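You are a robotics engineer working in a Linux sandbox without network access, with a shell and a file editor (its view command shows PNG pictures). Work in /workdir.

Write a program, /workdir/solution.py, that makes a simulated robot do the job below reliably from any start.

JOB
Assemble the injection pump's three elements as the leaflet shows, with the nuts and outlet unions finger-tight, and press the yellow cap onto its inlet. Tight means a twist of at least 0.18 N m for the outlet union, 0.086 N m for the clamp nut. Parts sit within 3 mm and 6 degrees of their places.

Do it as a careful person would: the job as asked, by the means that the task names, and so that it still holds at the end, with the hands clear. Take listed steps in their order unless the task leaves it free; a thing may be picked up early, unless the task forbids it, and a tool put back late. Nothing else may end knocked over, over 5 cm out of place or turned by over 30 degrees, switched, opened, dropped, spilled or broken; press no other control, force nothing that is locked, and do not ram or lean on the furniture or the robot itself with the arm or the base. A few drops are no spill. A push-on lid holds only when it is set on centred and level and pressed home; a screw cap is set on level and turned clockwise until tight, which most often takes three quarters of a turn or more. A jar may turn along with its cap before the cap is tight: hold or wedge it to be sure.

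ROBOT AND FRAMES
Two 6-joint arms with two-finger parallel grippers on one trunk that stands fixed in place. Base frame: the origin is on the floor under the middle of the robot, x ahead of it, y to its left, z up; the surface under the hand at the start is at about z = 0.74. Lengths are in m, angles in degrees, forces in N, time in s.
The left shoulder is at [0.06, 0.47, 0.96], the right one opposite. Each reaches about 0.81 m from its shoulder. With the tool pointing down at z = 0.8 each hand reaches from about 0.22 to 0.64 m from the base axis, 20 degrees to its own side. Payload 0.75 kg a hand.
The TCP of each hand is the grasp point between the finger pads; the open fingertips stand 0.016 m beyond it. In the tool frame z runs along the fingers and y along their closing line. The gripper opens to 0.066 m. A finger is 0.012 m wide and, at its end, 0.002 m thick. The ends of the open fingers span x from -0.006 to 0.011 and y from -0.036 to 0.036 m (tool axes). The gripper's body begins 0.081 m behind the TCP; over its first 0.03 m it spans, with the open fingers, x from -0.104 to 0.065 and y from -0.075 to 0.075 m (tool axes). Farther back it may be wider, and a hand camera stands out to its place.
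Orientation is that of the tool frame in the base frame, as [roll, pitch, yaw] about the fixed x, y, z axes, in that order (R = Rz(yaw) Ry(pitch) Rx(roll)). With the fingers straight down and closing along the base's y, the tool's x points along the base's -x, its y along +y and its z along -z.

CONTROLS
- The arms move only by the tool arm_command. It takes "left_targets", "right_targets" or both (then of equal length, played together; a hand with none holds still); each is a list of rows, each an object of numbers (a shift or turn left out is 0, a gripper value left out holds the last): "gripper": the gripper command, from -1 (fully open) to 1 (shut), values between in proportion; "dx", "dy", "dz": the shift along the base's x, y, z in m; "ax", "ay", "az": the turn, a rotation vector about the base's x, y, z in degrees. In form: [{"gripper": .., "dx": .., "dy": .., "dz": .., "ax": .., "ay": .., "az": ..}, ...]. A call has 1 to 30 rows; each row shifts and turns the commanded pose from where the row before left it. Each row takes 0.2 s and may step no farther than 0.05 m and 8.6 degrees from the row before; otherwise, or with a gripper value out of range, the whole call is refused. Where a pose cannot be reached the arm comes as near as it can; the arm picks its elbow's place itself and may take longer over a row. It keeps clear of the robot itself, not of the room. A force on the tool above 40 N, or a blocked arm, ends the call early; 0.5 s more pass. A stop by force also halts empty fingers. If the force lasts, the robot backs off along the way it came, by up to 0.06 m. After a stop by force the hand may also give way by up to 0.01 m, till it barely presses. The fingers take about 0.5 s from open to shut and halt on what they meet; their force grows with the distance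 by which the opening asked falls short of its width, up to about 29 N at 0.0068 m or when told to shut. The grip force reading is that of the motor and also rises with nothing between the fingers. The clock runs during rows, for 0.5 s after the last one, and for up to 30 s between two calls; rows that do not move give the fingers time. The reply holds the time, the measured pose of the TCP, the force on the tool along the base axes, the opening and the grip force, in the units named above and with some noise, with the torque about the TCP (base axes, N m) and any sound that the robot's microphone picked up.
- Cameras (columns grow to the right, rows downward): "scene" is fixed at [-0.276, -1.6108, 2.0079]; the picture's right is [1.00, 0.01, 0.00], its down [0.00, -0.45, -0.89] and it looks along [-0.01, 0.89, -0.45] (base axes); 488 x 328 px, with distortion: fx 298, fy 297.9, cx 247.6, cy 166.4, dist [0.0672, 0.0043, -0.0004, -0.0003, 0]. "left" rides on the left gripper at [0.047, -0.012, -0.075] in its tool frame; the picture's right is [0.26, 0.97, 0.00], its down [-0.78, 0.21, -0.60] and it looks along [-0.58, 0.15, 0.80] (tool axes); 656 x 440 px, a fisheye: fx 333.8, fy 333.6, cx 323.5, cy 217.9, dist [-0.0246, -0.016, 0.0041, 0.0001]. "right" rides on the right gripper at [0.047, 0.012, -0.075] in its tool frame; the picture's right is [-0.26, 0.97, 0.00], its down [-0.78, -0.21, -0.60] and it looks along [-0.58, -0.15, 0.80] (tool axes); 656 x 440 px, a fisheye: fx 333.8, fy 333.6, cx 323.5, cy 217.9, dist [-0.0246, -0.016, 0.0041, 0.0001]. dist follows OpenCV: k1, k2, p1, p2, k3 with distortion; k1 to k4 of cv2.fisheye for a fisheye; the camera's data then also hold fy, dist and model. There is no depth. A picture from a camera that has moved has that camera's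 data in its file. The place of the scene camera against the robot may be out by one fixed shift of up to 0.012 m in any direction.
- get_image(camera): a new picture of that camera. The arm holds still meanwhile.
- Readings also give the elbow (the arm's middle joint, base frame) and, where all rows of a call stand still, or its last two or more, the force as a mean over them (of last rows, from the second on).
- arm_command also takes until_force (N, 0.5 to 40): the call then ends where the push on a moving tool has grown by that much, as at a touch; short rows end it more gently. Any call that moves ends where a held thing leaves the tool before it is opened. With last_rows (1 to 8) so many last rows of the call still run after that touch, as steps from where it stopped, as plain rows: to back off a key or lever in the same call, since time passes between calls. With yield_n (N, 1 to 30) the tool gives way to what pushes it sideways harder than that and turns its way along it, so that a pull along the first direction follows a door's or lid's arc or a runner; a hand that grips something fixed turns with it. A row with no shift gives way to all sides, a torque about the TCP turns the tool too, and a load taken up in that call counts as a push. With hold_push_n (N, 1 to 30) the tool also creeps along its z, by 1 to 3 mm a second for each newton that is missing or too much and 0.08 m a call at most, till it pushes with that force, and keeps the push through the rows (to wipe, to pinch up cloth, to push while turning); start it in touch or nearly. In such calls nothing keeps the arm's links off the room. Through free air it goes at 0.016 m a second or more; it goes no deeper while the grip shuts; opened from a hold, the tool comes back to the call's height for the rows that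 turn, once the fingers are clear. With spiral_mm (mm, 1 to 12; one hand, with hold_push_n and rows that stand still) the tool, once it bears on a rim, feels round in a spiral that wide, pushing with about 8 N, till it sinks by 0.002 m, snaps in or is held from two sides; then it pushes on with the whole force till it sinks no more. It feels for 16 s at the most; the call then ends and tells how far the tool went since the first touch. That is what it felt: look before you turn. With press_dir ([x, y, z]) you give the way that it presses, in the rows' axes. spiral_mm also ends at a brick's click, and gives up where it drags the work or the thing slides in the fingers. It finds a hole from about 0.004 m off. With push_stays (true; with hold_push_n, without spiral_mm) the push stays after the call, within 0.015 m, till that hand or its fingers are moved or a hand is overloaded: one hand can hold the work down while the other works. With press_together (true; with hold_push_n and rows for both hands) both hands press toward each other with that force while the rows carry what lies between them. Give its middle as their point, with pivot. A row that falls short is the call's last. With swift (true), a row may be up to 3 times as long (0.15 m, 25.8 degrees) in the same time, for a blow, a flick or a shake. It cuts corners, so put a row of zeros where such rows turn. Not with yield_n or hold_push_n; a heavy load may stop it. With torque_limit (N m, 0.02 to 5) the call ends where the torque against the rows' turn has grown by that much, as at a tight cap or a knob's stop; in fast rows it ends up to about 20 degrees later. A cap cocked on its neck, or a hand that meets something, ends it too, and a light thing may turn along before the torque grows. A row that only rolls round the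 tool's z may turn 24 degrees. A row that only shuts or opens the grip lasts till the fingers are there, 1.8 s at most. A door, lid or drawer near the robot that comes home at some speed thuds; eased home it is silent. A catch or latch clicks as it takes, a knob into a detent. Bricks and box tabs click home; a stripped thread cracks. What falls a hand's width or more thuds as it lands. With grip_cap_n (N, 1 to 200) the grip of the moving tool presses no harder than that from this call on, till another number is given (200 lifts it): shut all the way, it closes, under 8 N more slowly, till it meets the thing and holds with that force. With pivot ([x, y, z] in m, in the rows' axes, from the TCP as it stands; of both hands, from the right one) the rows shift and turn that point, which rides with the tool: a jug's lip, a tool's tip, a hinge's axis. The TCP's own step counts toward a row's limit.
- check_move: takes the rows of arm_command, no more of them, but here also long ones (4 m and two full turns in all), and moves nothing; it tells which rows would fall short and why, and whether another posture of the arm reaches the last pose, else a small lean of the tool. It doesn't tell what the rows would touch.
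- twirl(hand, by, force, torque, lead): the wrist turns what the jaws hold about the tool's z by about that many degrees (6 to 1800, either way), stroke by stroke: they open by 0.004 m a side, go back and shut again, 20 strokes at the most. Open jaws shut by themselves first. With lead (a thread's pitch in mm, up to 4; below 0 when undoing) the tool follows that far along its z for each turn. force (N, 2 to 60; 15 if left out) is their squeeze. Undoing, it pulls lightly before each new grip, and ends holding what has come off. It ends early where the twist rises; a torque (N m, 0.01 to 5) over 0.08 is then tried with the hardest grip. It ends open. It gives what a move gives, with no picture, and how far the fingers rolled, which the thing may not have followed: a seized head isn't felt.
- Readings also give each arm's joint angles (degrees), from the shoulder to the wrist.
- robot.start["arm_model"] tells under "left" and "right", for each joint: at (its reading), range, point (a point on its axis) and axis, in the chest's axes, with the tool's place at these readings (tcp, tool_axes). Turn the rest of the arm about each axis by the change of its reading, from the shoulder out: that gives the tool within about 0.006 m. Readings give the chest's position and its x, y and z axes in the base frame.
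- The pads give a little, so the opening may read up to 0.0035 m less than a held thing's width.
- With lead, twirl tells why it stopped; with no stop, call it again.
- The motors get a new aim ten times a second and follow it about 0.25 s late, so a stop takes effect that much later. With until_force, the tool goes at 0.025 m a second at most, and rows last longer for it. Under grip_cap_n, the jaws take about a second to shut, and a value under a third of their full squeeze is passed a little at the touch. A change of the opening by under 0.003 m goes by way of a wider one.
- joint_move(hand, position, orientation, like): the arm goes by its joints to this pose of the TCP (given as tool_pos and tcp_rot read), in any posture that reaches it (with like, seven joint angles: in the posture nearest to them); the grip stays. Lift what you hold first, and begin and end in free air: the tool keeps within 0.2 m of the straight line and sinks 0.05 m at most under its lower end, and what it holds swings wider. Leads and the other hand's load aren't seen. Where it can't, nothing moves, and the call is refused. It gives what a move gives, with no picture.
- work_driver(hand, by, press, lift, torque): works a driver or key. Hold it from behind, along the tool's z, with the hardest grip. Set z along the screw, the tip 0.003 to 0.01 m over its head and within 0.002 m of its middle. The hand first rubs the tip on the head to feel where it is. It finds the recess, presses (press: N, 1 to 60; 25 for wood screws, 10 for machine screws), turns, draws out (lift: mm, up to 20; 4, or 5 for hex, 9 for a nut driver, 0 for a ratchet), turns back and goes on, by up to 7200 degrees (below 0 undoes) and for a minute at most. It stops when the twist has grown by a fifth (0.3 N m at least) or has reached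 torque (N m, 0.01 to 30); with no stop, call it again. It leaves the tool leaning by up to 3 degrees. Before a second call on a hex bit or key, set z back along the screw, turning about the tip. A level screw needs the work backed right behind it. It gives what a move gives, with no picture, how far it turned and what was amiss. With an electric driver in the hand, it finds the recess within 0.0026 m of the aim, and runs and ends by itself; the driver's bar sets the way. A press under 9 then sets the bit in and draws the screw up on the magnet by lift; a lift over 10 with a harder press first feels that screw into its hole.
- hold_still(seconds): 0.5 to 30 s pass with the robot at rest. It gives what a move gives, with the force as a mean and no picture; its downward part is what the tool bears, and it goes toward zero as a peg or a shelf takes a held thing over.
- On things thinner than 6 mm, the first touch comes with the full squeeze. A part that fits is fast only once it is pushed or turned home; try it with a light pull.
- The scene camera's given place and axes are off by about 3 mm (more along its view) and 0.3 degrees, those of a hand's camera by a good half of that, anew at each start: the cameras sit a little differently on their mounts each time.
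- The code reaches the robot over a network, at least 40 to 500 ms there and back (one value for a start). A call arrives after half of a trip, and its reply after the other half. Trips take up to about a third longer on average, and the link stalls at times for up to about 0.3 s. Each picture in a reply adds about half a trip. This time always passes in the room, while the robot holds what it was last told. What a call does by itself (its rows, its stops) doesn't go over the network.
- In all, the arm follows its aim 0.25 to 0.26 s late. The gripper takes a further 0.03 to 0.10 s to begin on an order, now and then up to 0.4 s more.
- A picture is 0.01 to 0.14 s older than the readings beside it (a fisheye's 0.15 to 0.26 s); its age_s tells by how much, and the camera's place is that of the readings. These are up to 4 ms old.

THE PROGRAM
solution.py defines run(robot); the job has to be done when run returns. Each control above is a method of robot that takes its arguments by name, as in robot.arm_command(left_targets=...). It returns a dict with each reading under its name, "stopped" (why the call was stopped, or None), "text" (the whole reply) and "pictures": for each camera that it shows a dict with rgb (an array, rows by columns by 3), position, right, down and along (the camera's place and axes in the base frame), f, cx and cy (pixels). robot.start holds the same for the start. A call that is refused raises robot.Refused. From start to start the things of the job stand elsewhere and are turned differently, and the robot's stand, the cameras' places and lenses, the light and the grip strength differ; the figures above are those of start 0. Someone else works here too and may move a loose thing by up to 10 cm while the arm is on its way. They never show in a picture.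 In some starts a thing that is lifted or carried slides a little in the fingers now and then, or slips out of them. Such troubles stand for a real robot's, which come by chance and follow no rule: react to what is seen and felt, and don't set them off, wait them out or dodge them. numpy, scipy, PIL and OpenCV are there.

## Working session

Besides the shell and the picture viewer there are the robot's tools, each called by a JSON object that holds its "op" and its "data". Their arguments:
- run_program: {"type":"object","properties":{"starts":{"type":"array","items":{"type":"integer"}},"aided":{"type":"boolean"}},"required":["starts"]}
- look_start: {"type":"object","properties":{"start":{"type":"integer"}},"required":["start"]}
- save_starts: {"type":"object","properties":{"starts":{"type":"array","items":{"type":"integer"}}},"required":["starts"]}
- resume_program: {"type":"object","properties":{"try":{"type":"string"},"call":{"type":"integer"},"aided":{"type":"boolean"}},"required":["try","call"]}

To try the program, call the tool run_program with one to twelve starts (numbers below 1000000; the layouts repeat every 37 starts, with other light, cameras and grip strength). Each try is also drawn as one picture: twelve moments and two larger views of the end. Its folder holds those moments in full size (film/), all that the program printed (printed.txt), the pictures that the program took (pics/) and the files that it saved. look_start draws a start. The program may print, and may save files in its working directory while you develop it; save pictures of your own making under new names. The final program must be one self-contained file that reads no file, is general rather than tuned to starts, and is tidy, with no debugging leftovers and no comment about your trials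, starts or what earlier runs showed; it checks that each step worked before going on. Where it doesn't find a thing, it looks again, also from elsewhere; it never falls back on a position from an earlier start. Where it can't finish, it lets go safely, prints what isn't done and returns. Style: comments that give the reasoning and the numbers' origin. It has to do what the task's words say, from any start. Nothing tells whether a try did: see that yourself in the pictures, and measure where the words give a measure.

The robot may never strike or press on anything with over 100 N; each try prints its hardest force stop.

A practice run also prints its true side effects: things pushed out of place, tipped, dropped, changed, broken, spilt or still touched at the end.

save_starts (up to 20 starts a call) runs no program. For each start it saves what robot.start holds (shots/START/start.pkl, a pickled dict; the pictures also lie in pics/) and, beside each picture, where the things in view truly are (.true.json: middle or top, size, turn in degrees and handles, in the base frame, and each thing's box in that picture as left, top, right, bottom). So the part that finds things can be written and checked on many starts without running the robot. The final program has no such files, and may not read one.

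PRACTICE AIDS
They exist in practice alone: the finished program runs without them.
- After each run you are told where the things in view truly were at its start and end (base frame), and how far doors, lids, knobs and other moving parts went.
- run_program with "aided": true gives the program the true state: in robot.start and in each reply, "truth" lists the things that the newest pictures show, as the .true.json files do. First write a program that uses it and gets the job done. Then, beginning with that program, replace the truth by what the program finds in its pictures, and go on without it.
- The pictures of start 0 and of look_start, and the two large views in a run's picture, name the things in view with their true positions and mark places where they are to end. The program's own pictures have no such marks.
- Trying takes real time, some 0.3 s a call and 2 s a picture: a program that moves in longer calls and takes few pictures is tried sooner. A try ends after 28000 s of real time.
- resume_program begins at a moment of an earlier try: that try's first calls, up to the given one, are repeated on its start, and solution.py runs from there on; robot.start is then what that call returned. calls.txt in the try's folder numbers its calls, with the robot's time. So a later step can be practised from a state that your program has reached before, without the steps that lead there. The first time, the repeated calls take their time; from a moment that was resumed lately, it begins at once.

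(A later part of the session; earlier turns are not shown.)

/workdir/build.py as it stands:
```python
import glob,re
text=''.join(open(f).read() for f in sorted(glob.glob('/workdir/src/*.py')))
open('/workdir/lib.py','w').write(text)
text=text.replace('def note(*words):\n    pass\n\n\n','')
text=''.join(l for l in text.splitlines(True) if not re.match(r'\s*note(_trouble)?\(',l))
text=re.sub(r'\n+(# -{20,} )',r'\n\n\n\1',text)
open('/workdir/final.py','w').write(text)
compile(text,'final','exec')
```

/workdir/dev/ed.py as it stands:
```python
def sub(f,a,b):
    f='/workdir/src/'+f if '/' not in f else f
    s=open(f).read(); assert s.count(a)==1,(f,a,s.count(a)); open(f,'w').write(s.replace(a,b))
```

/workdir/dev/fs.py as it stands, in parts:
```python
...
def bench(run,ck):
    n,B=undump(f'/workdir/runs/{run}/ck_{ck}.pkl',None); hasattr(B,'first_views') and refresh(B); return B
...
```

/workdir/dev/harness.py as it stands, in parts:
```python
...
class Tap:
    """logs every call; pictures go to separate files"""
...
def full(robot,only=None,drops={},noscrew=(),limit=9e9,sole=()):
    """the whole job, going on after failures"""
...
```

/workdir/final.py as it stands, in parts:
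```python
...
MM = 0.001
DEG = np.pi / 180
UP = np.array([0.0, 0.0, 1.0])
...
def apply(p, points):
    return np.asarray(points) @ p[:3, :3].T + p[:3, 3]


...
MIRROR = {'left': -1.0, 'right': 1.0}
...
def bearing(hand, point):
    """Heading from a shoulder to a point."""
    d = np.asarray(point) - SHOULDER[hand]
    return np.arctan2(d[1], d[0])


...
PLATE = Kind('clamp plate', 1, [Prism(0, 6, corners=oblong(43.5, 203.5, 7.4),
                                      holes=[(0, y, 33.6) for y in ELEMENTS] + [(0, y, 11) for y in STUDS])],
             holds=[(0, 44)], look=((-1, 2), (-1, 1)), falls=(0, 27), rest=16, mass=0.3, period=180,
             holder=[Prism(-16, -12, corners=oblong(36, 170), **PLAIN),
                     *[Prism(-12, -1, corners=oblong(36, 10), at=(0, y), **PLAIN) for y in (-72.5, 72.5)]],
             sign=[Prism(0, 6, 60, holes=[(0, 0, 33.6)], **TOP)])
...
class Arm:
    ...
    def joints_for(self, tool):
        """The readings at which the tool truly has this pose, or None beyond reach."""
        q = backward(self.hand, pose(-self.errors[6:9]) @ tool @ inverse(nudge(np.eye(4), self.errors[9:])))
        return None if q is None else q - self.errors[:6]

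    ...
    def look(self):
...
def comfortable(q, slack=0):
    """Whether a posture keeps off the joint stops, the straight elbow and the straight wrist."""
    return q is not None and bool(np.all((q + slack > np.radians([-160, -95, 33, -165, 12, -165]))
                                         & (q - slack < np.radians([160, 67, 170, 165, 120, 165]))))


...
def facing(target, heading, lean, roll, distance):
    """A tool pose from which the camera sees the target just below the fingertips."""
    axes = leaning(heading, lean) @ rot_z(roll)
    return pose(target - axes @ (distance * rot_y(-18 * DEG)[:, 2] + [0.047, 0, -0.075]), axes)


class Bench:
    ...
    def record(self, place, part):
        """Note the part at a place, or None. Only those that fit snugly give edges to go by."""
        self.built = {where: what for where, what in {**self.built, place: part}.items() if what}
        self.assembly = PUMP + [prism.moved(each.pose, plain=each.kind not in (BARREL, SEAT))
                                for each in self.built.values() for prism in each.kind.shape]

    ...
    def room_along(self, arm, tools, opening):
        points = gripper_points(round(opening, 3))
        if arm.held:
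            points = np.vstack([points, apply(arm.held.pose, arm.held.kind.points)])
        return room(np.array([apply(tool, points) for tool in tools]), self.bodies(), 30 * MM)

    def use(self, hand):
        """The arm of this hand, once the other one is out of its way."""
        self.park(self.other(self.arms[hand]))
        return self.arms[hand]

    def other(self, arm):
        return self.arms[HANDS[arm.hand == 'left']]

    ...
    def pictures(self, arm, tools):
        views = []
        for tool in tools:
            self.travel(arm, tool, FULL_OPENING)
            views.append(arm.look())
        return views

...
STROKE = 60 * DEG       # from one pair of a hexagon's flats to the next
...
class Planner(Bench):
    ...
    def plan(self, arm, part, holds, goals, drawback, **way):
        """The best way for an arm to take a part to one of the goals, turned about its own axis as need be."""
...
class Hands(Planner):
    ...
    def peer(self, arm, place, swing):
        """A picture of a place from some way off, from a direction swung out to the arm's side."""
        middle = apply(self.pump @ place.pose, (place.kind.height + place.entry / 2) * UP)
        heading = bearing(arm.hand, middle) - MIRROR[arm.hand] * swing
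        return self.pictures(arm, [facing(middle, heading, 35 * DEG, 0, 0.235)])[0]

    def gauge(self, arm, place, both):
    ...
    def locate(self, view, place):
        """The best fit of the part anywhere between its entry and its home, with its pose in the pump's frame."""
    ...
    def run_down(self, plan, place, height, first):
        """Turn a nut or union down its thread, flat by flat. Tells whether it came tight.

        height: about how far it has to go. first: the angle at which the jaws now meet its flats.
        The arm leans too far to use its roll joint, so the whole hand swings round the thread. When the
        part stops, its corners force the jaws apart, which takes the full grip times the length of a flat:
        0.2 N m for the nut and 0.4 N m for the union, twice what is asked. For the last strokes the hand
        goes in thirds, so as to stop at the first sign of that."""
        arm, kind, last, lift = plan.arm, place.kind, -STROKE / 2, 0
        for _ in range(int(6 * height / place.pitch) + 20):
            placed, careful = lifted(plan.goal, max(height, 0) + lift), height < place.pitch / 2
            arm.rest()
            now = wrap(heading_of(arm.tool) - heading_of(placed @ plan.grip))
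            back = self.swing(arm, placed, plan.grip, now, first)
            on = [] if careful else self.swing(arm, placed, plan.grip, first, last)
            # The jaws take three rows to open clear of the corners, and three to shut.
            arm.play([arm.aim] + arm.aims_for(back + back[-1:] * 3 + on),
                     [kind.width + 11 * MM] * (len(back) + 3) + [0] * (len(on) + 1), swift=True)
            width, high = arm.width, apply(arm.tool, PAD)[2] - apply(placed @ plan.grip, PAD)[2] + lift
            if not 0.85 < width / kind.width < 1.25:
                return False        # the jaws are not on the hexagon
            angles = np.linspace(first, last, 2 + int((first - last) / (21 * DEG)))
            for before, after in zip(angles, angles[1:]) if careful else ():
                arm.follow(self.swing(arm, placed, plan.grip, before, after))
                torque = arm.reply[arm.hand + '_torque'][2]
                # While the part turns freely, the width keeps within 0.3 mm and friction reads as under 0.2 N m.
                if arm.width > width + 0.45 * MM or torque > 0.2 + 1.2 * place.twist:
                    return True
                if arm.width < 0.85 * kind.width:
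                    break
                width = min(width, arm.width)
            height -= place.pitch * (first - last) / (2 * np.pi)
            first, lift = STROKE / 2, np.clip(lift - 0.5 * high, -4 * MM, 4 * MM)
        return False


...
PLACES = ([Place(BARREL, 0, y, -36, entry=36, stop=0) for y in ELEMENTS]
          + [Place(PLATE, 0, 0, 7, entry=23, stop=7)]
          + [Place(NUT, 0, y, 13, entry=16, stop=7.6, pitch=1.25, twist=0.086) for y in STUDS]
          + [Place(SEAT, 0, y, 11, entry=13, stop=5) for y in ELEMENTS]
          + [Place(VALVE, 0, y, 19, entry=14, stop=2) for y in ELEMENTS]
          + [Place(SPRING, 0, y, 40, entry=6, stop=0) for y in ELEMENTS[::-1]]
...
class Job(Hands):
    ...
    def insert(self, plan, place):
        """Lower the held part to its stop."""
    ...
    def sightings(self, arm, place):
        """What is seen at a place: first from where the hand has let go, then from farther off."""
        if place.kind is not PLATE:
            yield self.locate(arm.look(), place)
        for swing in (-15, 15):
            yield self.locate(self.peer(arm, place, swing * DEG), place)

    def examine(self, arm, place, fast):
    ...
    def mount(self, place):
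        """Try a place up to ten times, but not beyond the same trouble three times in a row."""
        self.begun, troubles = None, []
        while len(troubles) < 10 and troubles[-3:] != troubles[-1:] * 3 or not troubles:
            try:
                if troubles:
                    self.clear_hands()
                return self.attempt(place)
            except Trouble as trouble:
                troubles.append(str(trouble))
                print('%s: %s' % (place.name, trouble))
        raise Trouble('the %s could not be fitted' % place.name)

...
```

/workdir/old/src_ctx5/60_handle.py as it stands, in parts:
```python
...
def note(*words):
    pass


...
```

```bash
cd /workdir && cat src/55_plan.py | grep -v "^\s*note("
```

```text
# ---------------------------------------------------------------- choosing how to grip

SPARE = 14 * MM         # how much wider than a part the jaws open
STAND_OFF = 65 * MM     # from here the camera sees a part whole, just below the fingertips
STROKE = 60 * DEG       # from one pair of a hexagon's flats to the next
SPINS = np.arange(36) * 10 * DEG

# grip: the tool's pose in the part's frame. width: the part's between the pads. goal: its pose when put down.
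Plan = collections.namedtuple('Plan', 'merit arm part grip width goal')


def best(plans):
    """The plan of the highest merit, or one with no arm if none will do."""
    return max([Plan(-np.inf, *[None] * 5), *plans], key=lambda plan: plan.merit)


def backed(tool, distance):
    return tool @ pose((0, 0, -distance))


def heading_of(tool):
    return np.arctan2(-tool[0, 1], tool[1, 1])


def grips(kind, anyhow):
    """Ways to grip a part: tool pose, width, and turns of that round the part, each with what speaks against it.

    To be fitted, a part is held near its top with the camera underneath, and a hexagon by its flats.
    Just to be moved or stood up, it may be held anyhow."""
    if kind is PLATE:
        # Across the plate near its middle, or its weight would swing it. The hand leans along it, and to fit
        # it also to the side, which keeps the shoulder off its stop. On the bare table it has to grip high.
        ways = itertools.product((-6, -10, -14), (0, 5.5), (50, 46, 54), (10, 6, 14))
        for offset, height, lean, side in [(0, 5.5, lean, 0) for lean in range(0, 51, 10)] if anyhow else ways:
            grip = pose(np.array([0, offset, height]) * MM, rot_y(-side * DEG) @ leaning(90 * DEG, lean * DEG))
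            against = (abs(offset + 6) + height + abs(lean - 50) + abs(side - 10)) / 3 * (not anyhow)
            yield grip @ pose(-PAD), kind.width, [(0, against), (np.pi, against)]
        # By the web between two holes, for which it may lie farther off.
        for offset, lean in itertools.product((-25, 25), range(-10, 61, 10)) if anyhow else ():
            grip = pose(np.array([0, offset, 5.5]) * MM, leaning(0, lean * DEG))
            yield grip @ pose(-PAD), 18 * MM, [(0, 0), (np.pi, 0)]
        return
    for rank, (height, width) in enumerate(kind.holds if anyhow else kind.holds[:1]):
        leans = range(15, 56, 5)
        if anyhow:      # from the end that the hold is nearer to, or from the side
            leans = [-90, -75, *range(-60, 75, 5), 80, 90] if height > 0.4 * kind.height else range(125, 181, 10)
        askew = np.abs(wrap(SPINS, STROKE)) / DEG * (kind.period == STROKE and width == kind.width)
        for lean in leans:
            # The steeper the camera looks down, the better it sees into holes.
            against = min(abs(lean - 15) / 15, 2.5) - 1 + 2 * rank + askew / 5
            spins = [pair for pair, off in zip(zip(SPINS, against), askew) if anyhow or off < 1]
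            yield pose(height * UP, leaning(0, lean * DEG)) @ pose(-PAD), width, spins


class Planner(Bench):
    """Rates ways to pick a part up and put it down."""

    def clearance(self, tools, opening, but=()):
        """The gripper's room in these poses. The fingertips may come close to the table, but not bear on it."""
        points = gripper_points(round(opening, 3))
        placed, floor = np.array([apply(tool, points) for tool in tools]), TABLE - 5 * MM * (points[:, 2] > 0)
        return min(room(placed, self.bodies(*but), 8 * MM, floor).min(), 2 * MM + 3 * (placed[..., 2].min() - TABLE))

    def will_do(self, arm, tool, opening, but=()):
        """Whether a planned pose is still fair, now that the part has been measured anew."""
        return comfortable(arm.joints_for(tool), 5 * DEG) and self.clearance([tool], opening, but) > -4 * MM

    def rate(self, arm, tool, width, but, rise=45 * MM, sweep=0, slide=None):
        """Merit of a grip, with the ways there and away, and with a sweep round the part's axis or a slide.

        It is the room for the gripper in mm, up to 8, less something for a stretched or twisted arm
        and for each time that such a grip has failed."""
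        if tool[2, 2] > -np.cos(65 * DEG) or not comfortable(arm.joints_for(tool)):
            return -np.inf
        pad = pose(apply(tool, PAD))
        away = -STAND_OFF * tool[:3, 2] if slide is None else slide
        tools = [tool, pose(away / 3) @ tool, pose(away) @ tool, lifted(tool, rise)]
        tools += [pad @ spun(share * sweep) @ inverse(pad) @ tool for share in (-0.5, -0.25, 0.25, 0.5) if sweep]
        joints = list(itertools.takewhile(comfortable, map(arm.joints_for, tools)))
        if len(joints) < len(tools):
            return -np.inf
        elbow, wrist = np.min(joints, 0)[[2, 4]] / DEG
        twist = abs(wrap(heading_of(tool) - bearing(arm.hand, tool[:3, 3]))) / DEG
        failures = sum(arm is other and np.abs(gap(tool, old) / np.repeat([10 * MM, 15 * DEG], 3)).max() < 1
                       for other, old in self.misses)
        return (self.clearance(tools, width + SPARE, but) / MM - 3 * failures
                + min(elbow - 50, 0) / 5 + min(wrist - 30, 0) / 8 - min(twist, 80) / 40)

    def plan(self, arm, part, holds, goals, drawback, **way):
        """The best way for an arm to take a part to one of the goals, turned about its own axis as need be."""
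        options = []
        for grip, width, spins in holds:
            picks = [(self.rate(arm, part.pose @ spun(spin) @ grip, width, [part]), spin, against)
                     for spin, against in spins]
            for goal in goals if max(picks)[0] > -3 else ():
                put = self.rate(arm, goal @ grip, width, [part], **way)
                options += [Plan(min(pick, put) + (pick + put) / 4 - against - drawback(goal @ spun(-spin)),
                                 arm, part, spun(spin) @ grip, width, goal @ spun(-spin))
                            for pick, spin, against in picks if min(pick, put) > -3]
        return best(options)

    def plan_fitting(self, parts, place):
        """The best way to take one of these parts straight to a place on the pump."""
        def drawback(goal):
            return np.inf if place.kind.keyed and abs(wrap(yaw_of(inverse(home) @ goal), np.pi)) > DEG else 0

        home = self.pump @ lifted(place.pose, 0 if place.pitch else place.stop)
        goals = [home @ spun(spin) for spin in (SPINS[::18] if place.kind is PLATE else SPINS)]
        return best(self.plan(arm, part, grips(place.kind, False), goals, drawback,
                              rise=place.entry + 12 * MM, sweep=STROKE * bool(place.pitch))
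                    for arm in self.arms.values() for part in parts)

    def free_spots(self, part, near):
        """Two bare spots: one in the middle, which both arms reach, and one that is handier for the nearer arm."""
        def clearance(spot):
            points = apply(pose(spot + 10 * MM * UP, self.pump[:3, :3]), part.kind.points * [1, 1, 0])
            return room(points, self.bodies(part), 70 * MM, floor=0)

        return [max((np.array([x, side + y, TABLE]) for y in (0.02, -0.02, 0.06, -0.07, 0.11, -0.12)
                     for x in (0.38, 0.35)), key=clearance) for side in (0, np.copysign(0.23, near[1]))]

    def rests(self, kind, spots, fallen, spin=0):
        """Poses in which a part that is gripped with this spin can be put down.

        If a fallen one cannot be turned quite upright, it may be left to rock back from well short of
        where it would tip, or go on its side. The plate has its rack, where the fingers can reach below it."""
        stances = [np.eye(4)]
        if fallen and kind is not PLATE:
            rock = 0.75 * (np.arctan2(kind.shape[0].extent, kind.height / 2) - 8 * DEG)
            stances += [kind.stance(tilt) @ spun(-90 * DEG - spin) for tilt in (rock, -rock, tilt_of(kind.stances[1]))]
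        return ([pose(spot, self.pump[:3, :3] @ rot_z(yaw)) @ pose(Part(kind, stance).middle * (UP - 1)) @ stance
                 for spot in spots[:1 + fallen] for stance in stances for yaw in SPINS[::2]]
                + [rack.pose @ spun(half) for rack in self.layout if rack.kind is kind is PLATE for half in (0, np.pi)])

    def disorder(self, part, spots):
        """How far a part is from handy. That is upright at the first spot and turned as on the pump, or on its rack.

        On its side, it best lies with its foot pointing away from the robot."""
        if any(rack.kind is part.kind is PLATE and np.linalg.norm(rack.middle - part.middle) < 3 * MM
               for rack in self.layout):
            return -4
        away = 2 * [*(np.linalg.norm((part.middle - spots)[:, :2], axis=1) < 40 * MM), True].index(True)
        askew = part.kind.keyed * abs(wrap(yaw_of(inverse(self.pump) @ part.pose), np.pi)) / (15 * DEG)
        if tilt_of(part.pose) < 45 * DEG:
            return away + askew + 3 * (tilt_of(part.pose) > 3 * DEG)
        return away + 16 + 4 * part.pose[0, 2] + 12 * (tilt_of(part.pose) > 135 * DEG)

    def plan_shift(self, part):
        """The best way to make a part handier. It may take a step on its side to get upright."""
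        def drawback(goal):
            disorder = self.disorder(Part(part.kind, goal), spots)
            return disorder if disorder < present - 1 else np.inf

        spots = self.free_spots(part, part.middle)
        present = np.inf if part.pose[2, 3] > self.pump[2, 3] - 50 * MM else self.disorder(part, spots)
        goals = self.rests(part.kind, spots, fallen=not part.stands) if present > 1 else []
        return best(self.plan(arm, part, grips(part.kind, True), goals, drawback) for arm in self.arms.values())

    def handiness(self, part, placed):
        """The merit of the best grip on a part if it had this pose, and nothing loose were in the way."""
        return max(self.rate(arm, placed @ spun(spin) @ grip, width, self.loose) for arm in self.arms.values()
                   for grip, width, spins in grips(part.kind, not part.stands) for spin, _ in spins)

    def way_out(self, part):
        """The shortest slide over the bare table to where a part can be gripped well, or None."""
        points = apply(part.pose, part.kind.points)
        lengths = np.arange(25, 90, 15) * MM if points[:, 2].min() < TABLE + 3 * MM else ()
        for length in lengths:
            slides = [length * rot_z(heading)[:, 0] for heading in SPINS[::2]]
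            merits = [room(np.linspace(points, points + slide, 5)[1:], self.bodies(part), 4 * MM, 0).min() > 3 * MM
                      and self.handiness(part, pose(slide) @ part.pose) for slide in slides]
            if max(merits) > 5:
                return slides[np.argmax(merits)]

    def plan_raking(self, part, start, slide):
        """The best way to hold a long part by its top and draw its foot along a slide, at a slant if need be.

        start: where the middle of what pushes is to begin. That lies 6 mm up from the foot."""
        plans, turns = [], [turn(slant * DEG * rot_z(way)[:, 0]) for slant in (20, 35) for way in SPINS[::3]]
        for rake in (other for other in self.loose if other.kind in (BARREL, UNION) and other is not part):
            holds = [hold for hold in grips(rake.kind, True) if apply(hold[0], PAD)[2] > 50 * MM][::2]
            goals = [backed(pose(start, axes), 6 * MM) @ spun(spin) for axes in [np.eye(3), *turns] for spin in SPINS]
            free = room(np.array([apply(goal, rake.kind.points) for goal in goals]), self.bodies(rake), 3 * MM)
            goals = list(itertools.compress(goals, free > 2 * MM))
            plans += [self.plan(arm, rake, holds, goals, lambda goal: 3 * tilt_of(goal), slide=slide)
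                      for arm in self.arms.values()]
        return best(plans)
```

```bash
cd /workdir && grep -n "record(" src/*.py dev/harness.py; cat dev/harness.py
```

```text
src/50_bench.py:64:    def record(self, place, part):
src/70_job.py:169:                return self.record(place, Part(kind, place.pose @ spun(yaw_of(seen) * (not kind.keyed))))
dev/harness.py:156:    if Tap.noscrew: return self.record(place,Part(place.kind,lifted(place.pose,place.stop)))
import sys; sys.path[:0]=['/workdir','/workdir/dev']
import pickle,time,io,os,json,traceback
import lib
from lib import *
np.set_printoptions(precision=2,suppress=True,linewidth=170)
U6=np.repeat([1000,1/DEG],3)
TRUE_PUMP=np.array([0.565,0.030,0.863])
class Tap:
    """logs every call; pictures go to separate files"""
    cur=None
    def __init__(s,robot,n=0):
        s._r=robot; s.start=robot.start; s.Refused=robot.Refused; s.log=[]; s.t0=time.time(); s.state=robot.start; s.n=n; s.truth={}; s.wait=0; s.pics=0; Tap.cur=s
    def __getattr__(s,name):
        f=getattr(s._r,name)
        def g(**k):
            t=time.time()
            try: r=f(**k)
            except s.Refused as e: s.n+=1; note('REFUSED',name,str(e)[:200]); raise
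            s.n+=1; s.wait+=time.time()-t
            if 'left_tool_pos' in r: s.state=r
            if name=='get_image': s.last=r; s.pics+=1
            if r.get('heard') or r.get('stopped') or any('reach' in a for a in r): note('!!',name,r.get('heard'),r.get('stopped'),[a for a in r if 'reach' in a])
            s.log.append((s.n,name,{a:(b if not a.endswith('targets') else np.array([list(x.values()) for x in b],np.float32)) for a,b in k.items()},{a:b for a,b in r.items() if a not in('pictures','text') or (a=='text' and r.get('stopped'))},time.time()-t)); return r
        return g
    def save(s): pickle.dump(s.log,open('log.pkl','wb')); print('wall %.0f (robot %.0f) cpu %.0f calls %d pics %d MB %d'%(time.time()-s.t0,s.wait,time.process_time(),s.n,s.pics,__import__('resource').getrusage(0).ru_maxrss/1000))
KN={k.name:k for k in KINDS}
def pid(o):
    if isinstance(o,View) and hasattr(o,'n'): return 'view:%s:%d'%(getattr(o,'run',os.path.basename(os.getcwd())),o.n)
    if isinstance(o,Tap): return 'robot'
    if isinstance(o,Kind): return 'kind:'+o.name
    if isinstance(o,Place): return 'plac:%d'%PLACES.index(o)
class P(pickle.Pickler): persistent_id=staticmethod(pid)
def dump(o,f):
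    with open(f,'wb') as h: P(h).dump(o)
def undump(f,robot=None):
    u=pickle.Unpickler(open(f,'rb')); u.persistent_load=lambda p: robot if p=='robot' else firstview(p) if p[:4]=='view' else KN[p[5:]] if p[:4]=='kind' else PLACES[int(p[5:])] if p[:4]=='plac' else KN[p[5:]].holder; return u.load()
def firstview(p):
    _,run,n=p.split(':'); v=loadview(run,int(n)); v.run=run; v.stale=True; return v
def refresh(B):
    for v in B.first_views:
        a=B.arms[v.hand]; v.camera=a.tool_at(v.q,a.errors)@a.mount
def checkpoint(job,name,R): dump((R.n,job),'ck_%s.pkl'%name); note('== ck',name,'call',R.n,'t',R.state.get('t'),'wall',int(time.time()-R.t0))
def resume(robot,name=None):
    """finds the newest checkpoint of this start whose readings match robot.start"""
    import glob
    if not robot.start.get('t'): return Tap(robot),None,None
    st=os.getcwd().split('_')[-1]; best=None
    for f in sorted(glob.glob('/workdir/runs/*_%s/ck_%s.pkl'%(st,name or '*')),key=os.path.getmtime,reverse=True)[:300]:
        R=Tap(robot)
        try: n,job=undump(f,R)
        except Exception as e: continue
        rep=max((a.reply for a in job.arms.values()),key=lambda r:r['t'])
        d=max(np.abs(np.array(rep[h+'_tool_pos'])-robot.start[h+'_tool_pos']).max() for h in HANDS)*1000+abs(rep['t']-robot.start['t'])/max(10,0.03*rep['t'])
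        if best is None or d<best[0]-0.3: best=(d,f,R,n,job)
    if best is None or best[0]>8: raise SystemExit('no checkpoint for t=%s %s'%(robot.start['t'],best and best[:2]))
    d,f,R,n,job=best; R.n=n; Tap.cur=R; print('resumed from',f[14:],'%.1f'%d)
    job.__class__=Job; refresh(job)
    class Z: start=pickle.load(open('/workdir/shots/0/start.pkl','rb'))
    for k,v in Job(Z).__dict__.items(): job.__dict__.setdefault(k,v)
    for a in job.arms.values():
        for k,v in Arm(Z,a.hand).__dict__.items(): a.__dict__.setdefault(k,v)
        a.read(robot.start); a.aim=None; a.trim=np.zeros(6)
    return R,job,os.path.basename(f)[3:-4]
_look=Arm.look
def look(self):
    v=_look(self); R=self.robot
    if isinstance(R,Tap):
        v.n=R.n; v.truth=R.last.get('truth'); J=getattr(Tap,'job',None)
        os.makedirs('v',exist_ok=True); dump(dict(hand=self.hand,picture=v.picture,camera=v.camera,clear=np.packbits(v.clear),q=v.q,tool=self.tool,width=self.width,held=self.held,truth=v.truth,mount=self.mount,
            world=J and (J.pump,J.loose,list(J.built.values()),J.layout)),'v/%04d.pkl'%R.n)
    return v
Arm.look=look
def loadview(run,n):
    import glob
    d=undump(glob.glob(f'/workdir/runs/{run}*/v/%04d.pkl'%n if '_' not in run else f'/workdir/runs/{run}/v/%04d.pkl'%n)[0]); v=View(d['picture'],d['camera']); v.clear=np.unpackbits(d['clear']).reshape(440,656)
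    for k in ('hand','q','tool','width','held','truth','mount','world'): setattr(v,k,d.get(k))
    v.n=n; return v
def viewlist(run):
    import glob
    return sorted(int(os.path.basename(f)[:4]) for f in glob.glob(f'/workdir/runs/{run}*/v/*.pkl' if '_' not in run else f'/workdir/runs/{run}/v/*.pkl'))
def truth(v,name):
    T=v.reply.get('truth') if isinstance(v,Arm) else [t for w in v for t in w.truth or []] if isinstance(v,list) else getattr(v,'truth',None)
    return [(t['centre'],t['yaw'],t.get('tilt'),t['foot_top_z']) for t in (T or []) if name.split()[-1] in t['name'].split()[-1]]
def fmt(x): return ('%.2f'%x if abs(x)>0.07 or x==0 else '%.4f'%x) if isinstance(x,float) else '['+' '.join('%.1f'%y for y in x.round(1)+0)+']' if isinstance(x,np.ndarray) else str(x)
OUT=[None]
def note(*w):
    line='%s '%(Tap.cur.n if Tap.cur else '')+' '.join(map(fmt,w))
    if OUT[0]: OUT[0].write(line+'\n'); OUT[0].flush()
    else: print(line)
def Truth(v,kind,placed,B):
    """true centre minus that of this pose (mm, pump axes); true yaw, tilt; true foot height over the pump's top"""
    T=truth(v,kind.name)
    if not T: return 'T-'
    q=apply(inverse(B.pump),apply(placed,kind.height/2*UP))+TRUE_PUMP
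    t=min(T,key=lambda t:np.linalg.norm(np.array(t[0])-q)); d=(np.array(t[0])-q)*1000
    return 'T%s y%d t%s z%d'%(fmt(d),t[1],t[2],round((t[3][0]-TRUE_PUMP[2])*1000)) if np.linalg.norm(d)<130 else 'T--'
def note_trouble(B):
    note('TROUBLE',traceback.format_exc().strip().split('\n')[-1][:200],[l.split(' in ')[-1] for l in traceback.format_exc().split('\n') if 'File' in l])
    if Tap.cur: checkpoint(B,'trouble%d'%Tap.cur.n,Tap.cur)
    if Tap.quick and 'was found' in traceback.format_exc().strip().split('\n')[-1]: raise RuntimeError('given up')
lib.note=note; lib.U6=U6; lib.Truth=Truth; lib.note_trouble=note_trouble
def full(robot,only=None,drops={},noscrew=(),limit=9e9,sole=()):
    """the whole job, going on after failures"""
    OUT[0]=open('notes.txt','w'); R,B,name=resume(robot); failed=[]
    try:
        if B is None:
            Tap.job=B=Job(R); B.todo=list(range(len(PLACES))); B.survey(); note('missing',[k.name for k in B.missing()]); checkpoint(B,'survey',R)
        Tap.job=B
        for K in sole:
            import copy,random
            parts=[p for p in B.loose if p.kind is K]; parts.pop(random.randrange(len(parts))); K.count=1
            for p in parts: p.kind=copy.copy(K)
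        if not hasattr(B,'todo'): B.todo=list(range(len(B.built),len(PLACES)))
        if name and name.startswith('trouble'): B.clear_hands()
        while B.todo:
            k=B.todo[0]; place=PLACES[k]
            if (only is None or k in only) and not any(f.kind is PLATE and place.kind is NUT or np.allclose(f.pose[:2,3],place.pose[:2,3]) and f.kind is not PLATE and place.kind is not PLATE for f in failed):
                note('-----',place.name); Tap.drop=drops.get(k); Tap.noscrew=k in noscrew
                try: B.mount(place)
                except Exception as e:
                    print('FAILED',place.name,repr(e)[:150]); note('FAILED',traceback.format_exc()); failed.append(place)
                    if not any(p.kind is place.kind for p in B.loose): place.kind.count-=1
                    try: B.clear_hands()
                    except Exception as e: note('FAILED to clear',repr(e))
                    if len(failed)>3: break
                if time.time()-R.t0>limit: break
            B.todo.pop(0); checkpoint(B,'p%02d'%k,R)
        B.retire()
        print('built',len(B.built))
    finally: R.save()
_search=Bench.search
def search(self,*a,**k):
    import fcntl
    with open('/tmp/search%d.lock'%(os.getpid()%3),'w') as f:
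        fcntl.flock(f,fcntl.LOCK_EX); return _search(self,*a,**k)
Bench.search=search

# practice drops, and leaving threads out
Tap.quick=False; Tap.drop=None; Tap.noscrew=False; Tap.armed=False
_insert=Job.insert; _follow=Arm.follow; _fasten=Job.fasten; _settle=Job.settle
def insert(self,plan,place):
    Tap.armed=Tap.drop is not None
    return _insert(self,plan,place)
def follow(self,path):
    if Tap.armed and self.held and len(path)>6 and Tap.drop>1: Tap.drop-=1
    elif Tap.armed and self.held and len(path)>6:
        cut=max(1,int(len(path)*Tap.drop)); Tap.drop=None; Tap.armed=False; held=self.held; aims=self.aims_for(path[:cut+2]); self.held=None
        try: self.play(aims,[0]*(cut-1)+[min(self.width+12*MM,FULL_OPENING)]*(len(aims)-cut+1))
        finally: self.held=held; note('DROP',held.kind.name,apply(self.tool,PAD)/MM)
        raise Trouble('practice drop')
    return _follow(self,path)
def fasten(self,plan,place):
    if Tap.noscrew: self.let_go(plan.arm); return True
    return _fasten(self,plan,place)
def settle(self,plan,place,fast):
    if Tap.noscrew: return self.record(place,Part(place.kind,lifted(place.pose,place.stop)))
    return _settle(self,plan,place,fast)
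Job.insert=insert; Arm.follow=follow; Job.fasten=fasten; Job.settle=settle
```

```bash
cd /workdir && cp -r src old/src_049 && python3 - <<'EOF'
import sys
sys.path.insert(0,'dev')
from ed import sub
sub('60_handle.py',"""        goes in thirds, so as to stop at the first sign of that.\"\"\"
        arm, kind, last, lift = plan.arm, place.kind, -STROKE / 2, 0
""","""        goes in thirds, so as to stop as soon as that is certain.\"\"\"
        arm, kind, last, lift, signs = plan.arm, place.kind, -STROKE / 2, 0, 0
""")
sub('60_handle.py',"""                torque = arm.reply[arm.hand + '_torque'][2]
                note('   ~', arm.width / MM, torque)
                # While the part turns freely, the width keeps within 0.3 mm and friction reads as under 0.2 N m.
                if arm.width > width + 0.45 * MM or torque > 0.2 + 1.2 * place.twist:
                    return True
                if arm.width < 0.85 * kind.width:
                    break
""","""                torque, slid_off = arm.reply[arm.hand + '_torque'][2], arm.width < 0.85 * kind.width
                note('   ~', arm.width / MM, torque)
                # While the part turns freely, the width keeps within 0.3 mm and friction reads as under 0.12 N m.
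                # Both may stray, friction up to 0.2 N m, so a weaker sign has to come twice running.
                signs = signs + 1 if slid_off or arm.width > width + 0.45 * MM or torque > 0.12 + place.twist else 0
                if signs == 2 or torque > 0.2 + 1.2 * place.twist:
                    return True
                if slid_off:
                    break
""")
sub('70_job.py','''then from farther off."""
        if place.kind is not PLATE:
            yield self.locate(arm.look(), place)
        for swing in (-15, 15):
            yield self.locate(self.peer(arm, place, swing * DEG), place)
''','''then against other backgrounds."""
        if place.kind is not PLATE:
            yield self.locate(arm.look(), place)
        for viewer, swing in ((arm, -15), (arm, 15), (self.other(arm), 15)):
            yield self.locate(self.peer(self.use(viewer.hand), place, swing * DEG), place)
''')
sub('50_bench.py','''        """Note the part at a place, or None. Only those that fit snugly give edges to go by."""
        self.built = {where: what for where, what in {**self.built, place: part}.items() if what}
''','''        """Note the part at a place. Only those that fit snugly give edges to go by."""
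        self.built[place] = part
''')
sub('70_job.py','''the same trouble three times in a row."""
        self.begun, troubles = None, []
        while len(troubles) < 10 and troubles[-3:] != troubles[-1:] * 3 or not troubles:''','''the same trouble four times in a row."""
        self.begun, troubles = None, []
        while len(troubles) < 10 and troubles[-4:] != troubles[-1:] * 4 or not troubles:''')
EOF
python3 build.py; awk 'length>120' final.py | wc -l
cat > dev/t98.py <<'EOF'
from fs import *
import glob
for run in ('045_start22','045_start23','045_start25','048_start3'):
    B=bench(run,'survey')
    for p in PLACES:
        for a in B.arms.values():
            for sw in (-15,15):
                middle = apply(B.pump @ p.pose, (p.kind.height + p.entry / 2) * UP)
                t=facing(middle, bearing(a.hand, middle) - MIRROR[a.hand] * sw*DEG, 35 * DEG, 0, 0.235)
                if not comfortable(a.joints_for(t)): print(run,p.name,a.hand,sw,a.joints_for(t) is not None and a.joints_for(t)/DEG)
EOF
cd dev && python3 t98.py | head -40
```

```text
0
045_start22 clamp nut at y = 90 mm right -15 False
045_start22 clamp nut at y = 90 mm right 15 False
045_start22 outlet union at y = 50 mm right -15 [ 40.74  47.2   21.39  13.3   79.83 -21.08]
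045_start22 outlet union at y = 50 mm right 15 [ 52.87  47.06  21.66 -10.9   79.62  18.76]
045_start23 clamp nut at y = 90 mm right -15 [ 45.41  54.22  21.24   7.87  70.92 -21.89]
045_start23 clamp nut at y = 90 mm right 15 [ 56.92  55.16  19.4  -16.61  71.97  19.95]
045_start23 outlet union at y = 50 mm right -15 [ 43.12  45.48  25.35   7.78  75.52 -21.18]
045_start23 outlet union at y = 50 mm right 15 [ 55.28  46.11  24.14 -16.55  76.25  19.32]
045_start25 clamp nut at y = 90 mm right -15 [ 42.4   54.6   20.1   15.07  73.82 -19.9 ]
045_start25 clamp nut at y = 90 mm right 15 [53.97 54.53 20.26 -9.53 73.73 22.1 ]
045_start25 outlet union at y = 50 mm right -15 [ 40.09  45.82  24.32  14.99  78.34 -19.2 ]
045_start25 outlet union at y = 50 mm right 15 [52.29 45.76 24.43 -9.44 78.28 21.4 ]
048_start3 clamp nut at y = 90 mm right -15 [ 42.29  49.15  30.04  17.42  66.44 -19.62]
048_start3 clamp nut at y = 90 mm right 15 [53.99 48.79 30.73 -8.01 66.04 24.75]
048_start3 outlet union at y = 50 mm right -15 [ 39.95  41.27  32.29  17.18  72.01 -18.65]
048_start3 outlet union at y = 50 mm right 15 [52.31 40.93 32.91 -7.76 71.64 23.76]
```

```bash
cd /workdir && python3 - <<'EOF'
import sys
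sys.path.insert(0,'dev')
from ed import sub
sub('60_handle.py',"""        return self.pictures(arm, [facing(middle, heading, 35 * DEG, 0, 0.235)])[0]
""","""        tools = [facing(middle, heading, lean * DEG, 0, 0.235) for lean in (35, 42, 49)]    # leaning adds reach
        return self.pictures(arm, [next((tool for tool in tools if comfortable(arm.joints_for(tool))), tools[-1])])[0]
""")
EOF
python3 build.py; awk 'length>120' final.py | wc -l
cat > dev/t98.py <<'EOF'
from fs import *
import glob
for run in ('045_start20','045_start21','045_start22','045_start23','045_start25','045_start26','045_start29'):
    B=bench(run,'p18')
    for p in PLACES:
        for a in B.arms.values():
            for sw in (-15,15):
                middle = apply(B.pump @ p.pose, (p.kind.height + p.entry / 2) * UP)
                for lean in (35,42,49):
                    t=facing(middle, bearing(a.hand, middle) - MIRROR[a.hand] * sw*DEG, lean * DEG, 0, 0.235)
                    if comfortable(a.joints_for(t)): break
                r=B.room_along(a,[t],0.066)[0]/MM
                if lean>35 or r<29: print(run,p.name,a.hand,sw,lean,comfortable(a.joints_for(t)),r)
EOF
cd dev && python3 t98.py | head -40
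cd .. && cat > solution.py <<'EOF'
import sys; sys.path[:0]=['/workdir','/workdir/dev']
from harness import *
def run(robot):
    Tap.quick=True
    full(robot,noscrew=(4,5,15,16,17),limit=2100)
EOF
```

```text
0
045_start20 clamp nut at y = 90 mm right -15 42 True 30.0
045_start20 clamp nut at y = 90 mm right 15 42 True 30.0
045_start20 outlet union at y = 50 mm right -15 42 True 30.0
045_start20 outlet union at y = 50 mm right 15 42 True 30.0
045_start21 clamp nut at y = 90 mm right -15 42 True 30.0
045_start21 clamp nut at y = 90 mm right 15 42 True 30.0
045_start21 outlet union at y = 50 mm right -15 42 True 30.0
045_start21 outlet union at y = 50 mm right 15 42 True 30.0
045_start22 clamp nut at y = 90 mm right -15 42 True 30.0
045_start22 clamp nut at y = 90 mm right 15 42 True 30.0
045_start22 outlet union at y = 50 mm right -15 42 True 30.0
045_start22 outlet union at y = 50 mm right 15 42 True 30.0
045_start23 clamp nut at y = 90 mm right -15 42 True 30.0
045_start23 clamp nut at y = 90 mm right 15 42 True 30.0
045_start23 outlet union at y = 50 mm right -15 42 True 30.0
045_start23 outlet union at y = 50 mm right 15 42 True 30.0
045_start25 clamp nut at y = 90 mm right -15 42 True 30.0
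045_start25 clamp nut at y = 90 mm right 15 42 True 30.0
045_start25 outlet union at y = 50 mm right -15 42 True 30.0
045_start25 outlet union at y = 50 mm right 15 42 True 30.0
045_start26 clamp nut at y = 90 mm right -15 42 True 30.0
045_start26 clamp nut at y = 90 mm right 15 42 True 30.0
045_start26 outlet union at y = 50 mm right -15 42 True 30.0
045_start26 outlet union at y = 50 mm right 15 42 True 30.0
045_start29 clamp nut at y = 90 mm right -15 42 True 30.0
045_start29 clamp nut at y = 90 mm right 15 42 True 30.0
045_start29 outlet union at y = 50 mm right -15 42 True 30.0
045_start29 outlet union at y = 50 mm right 15 42 True 30.0
```

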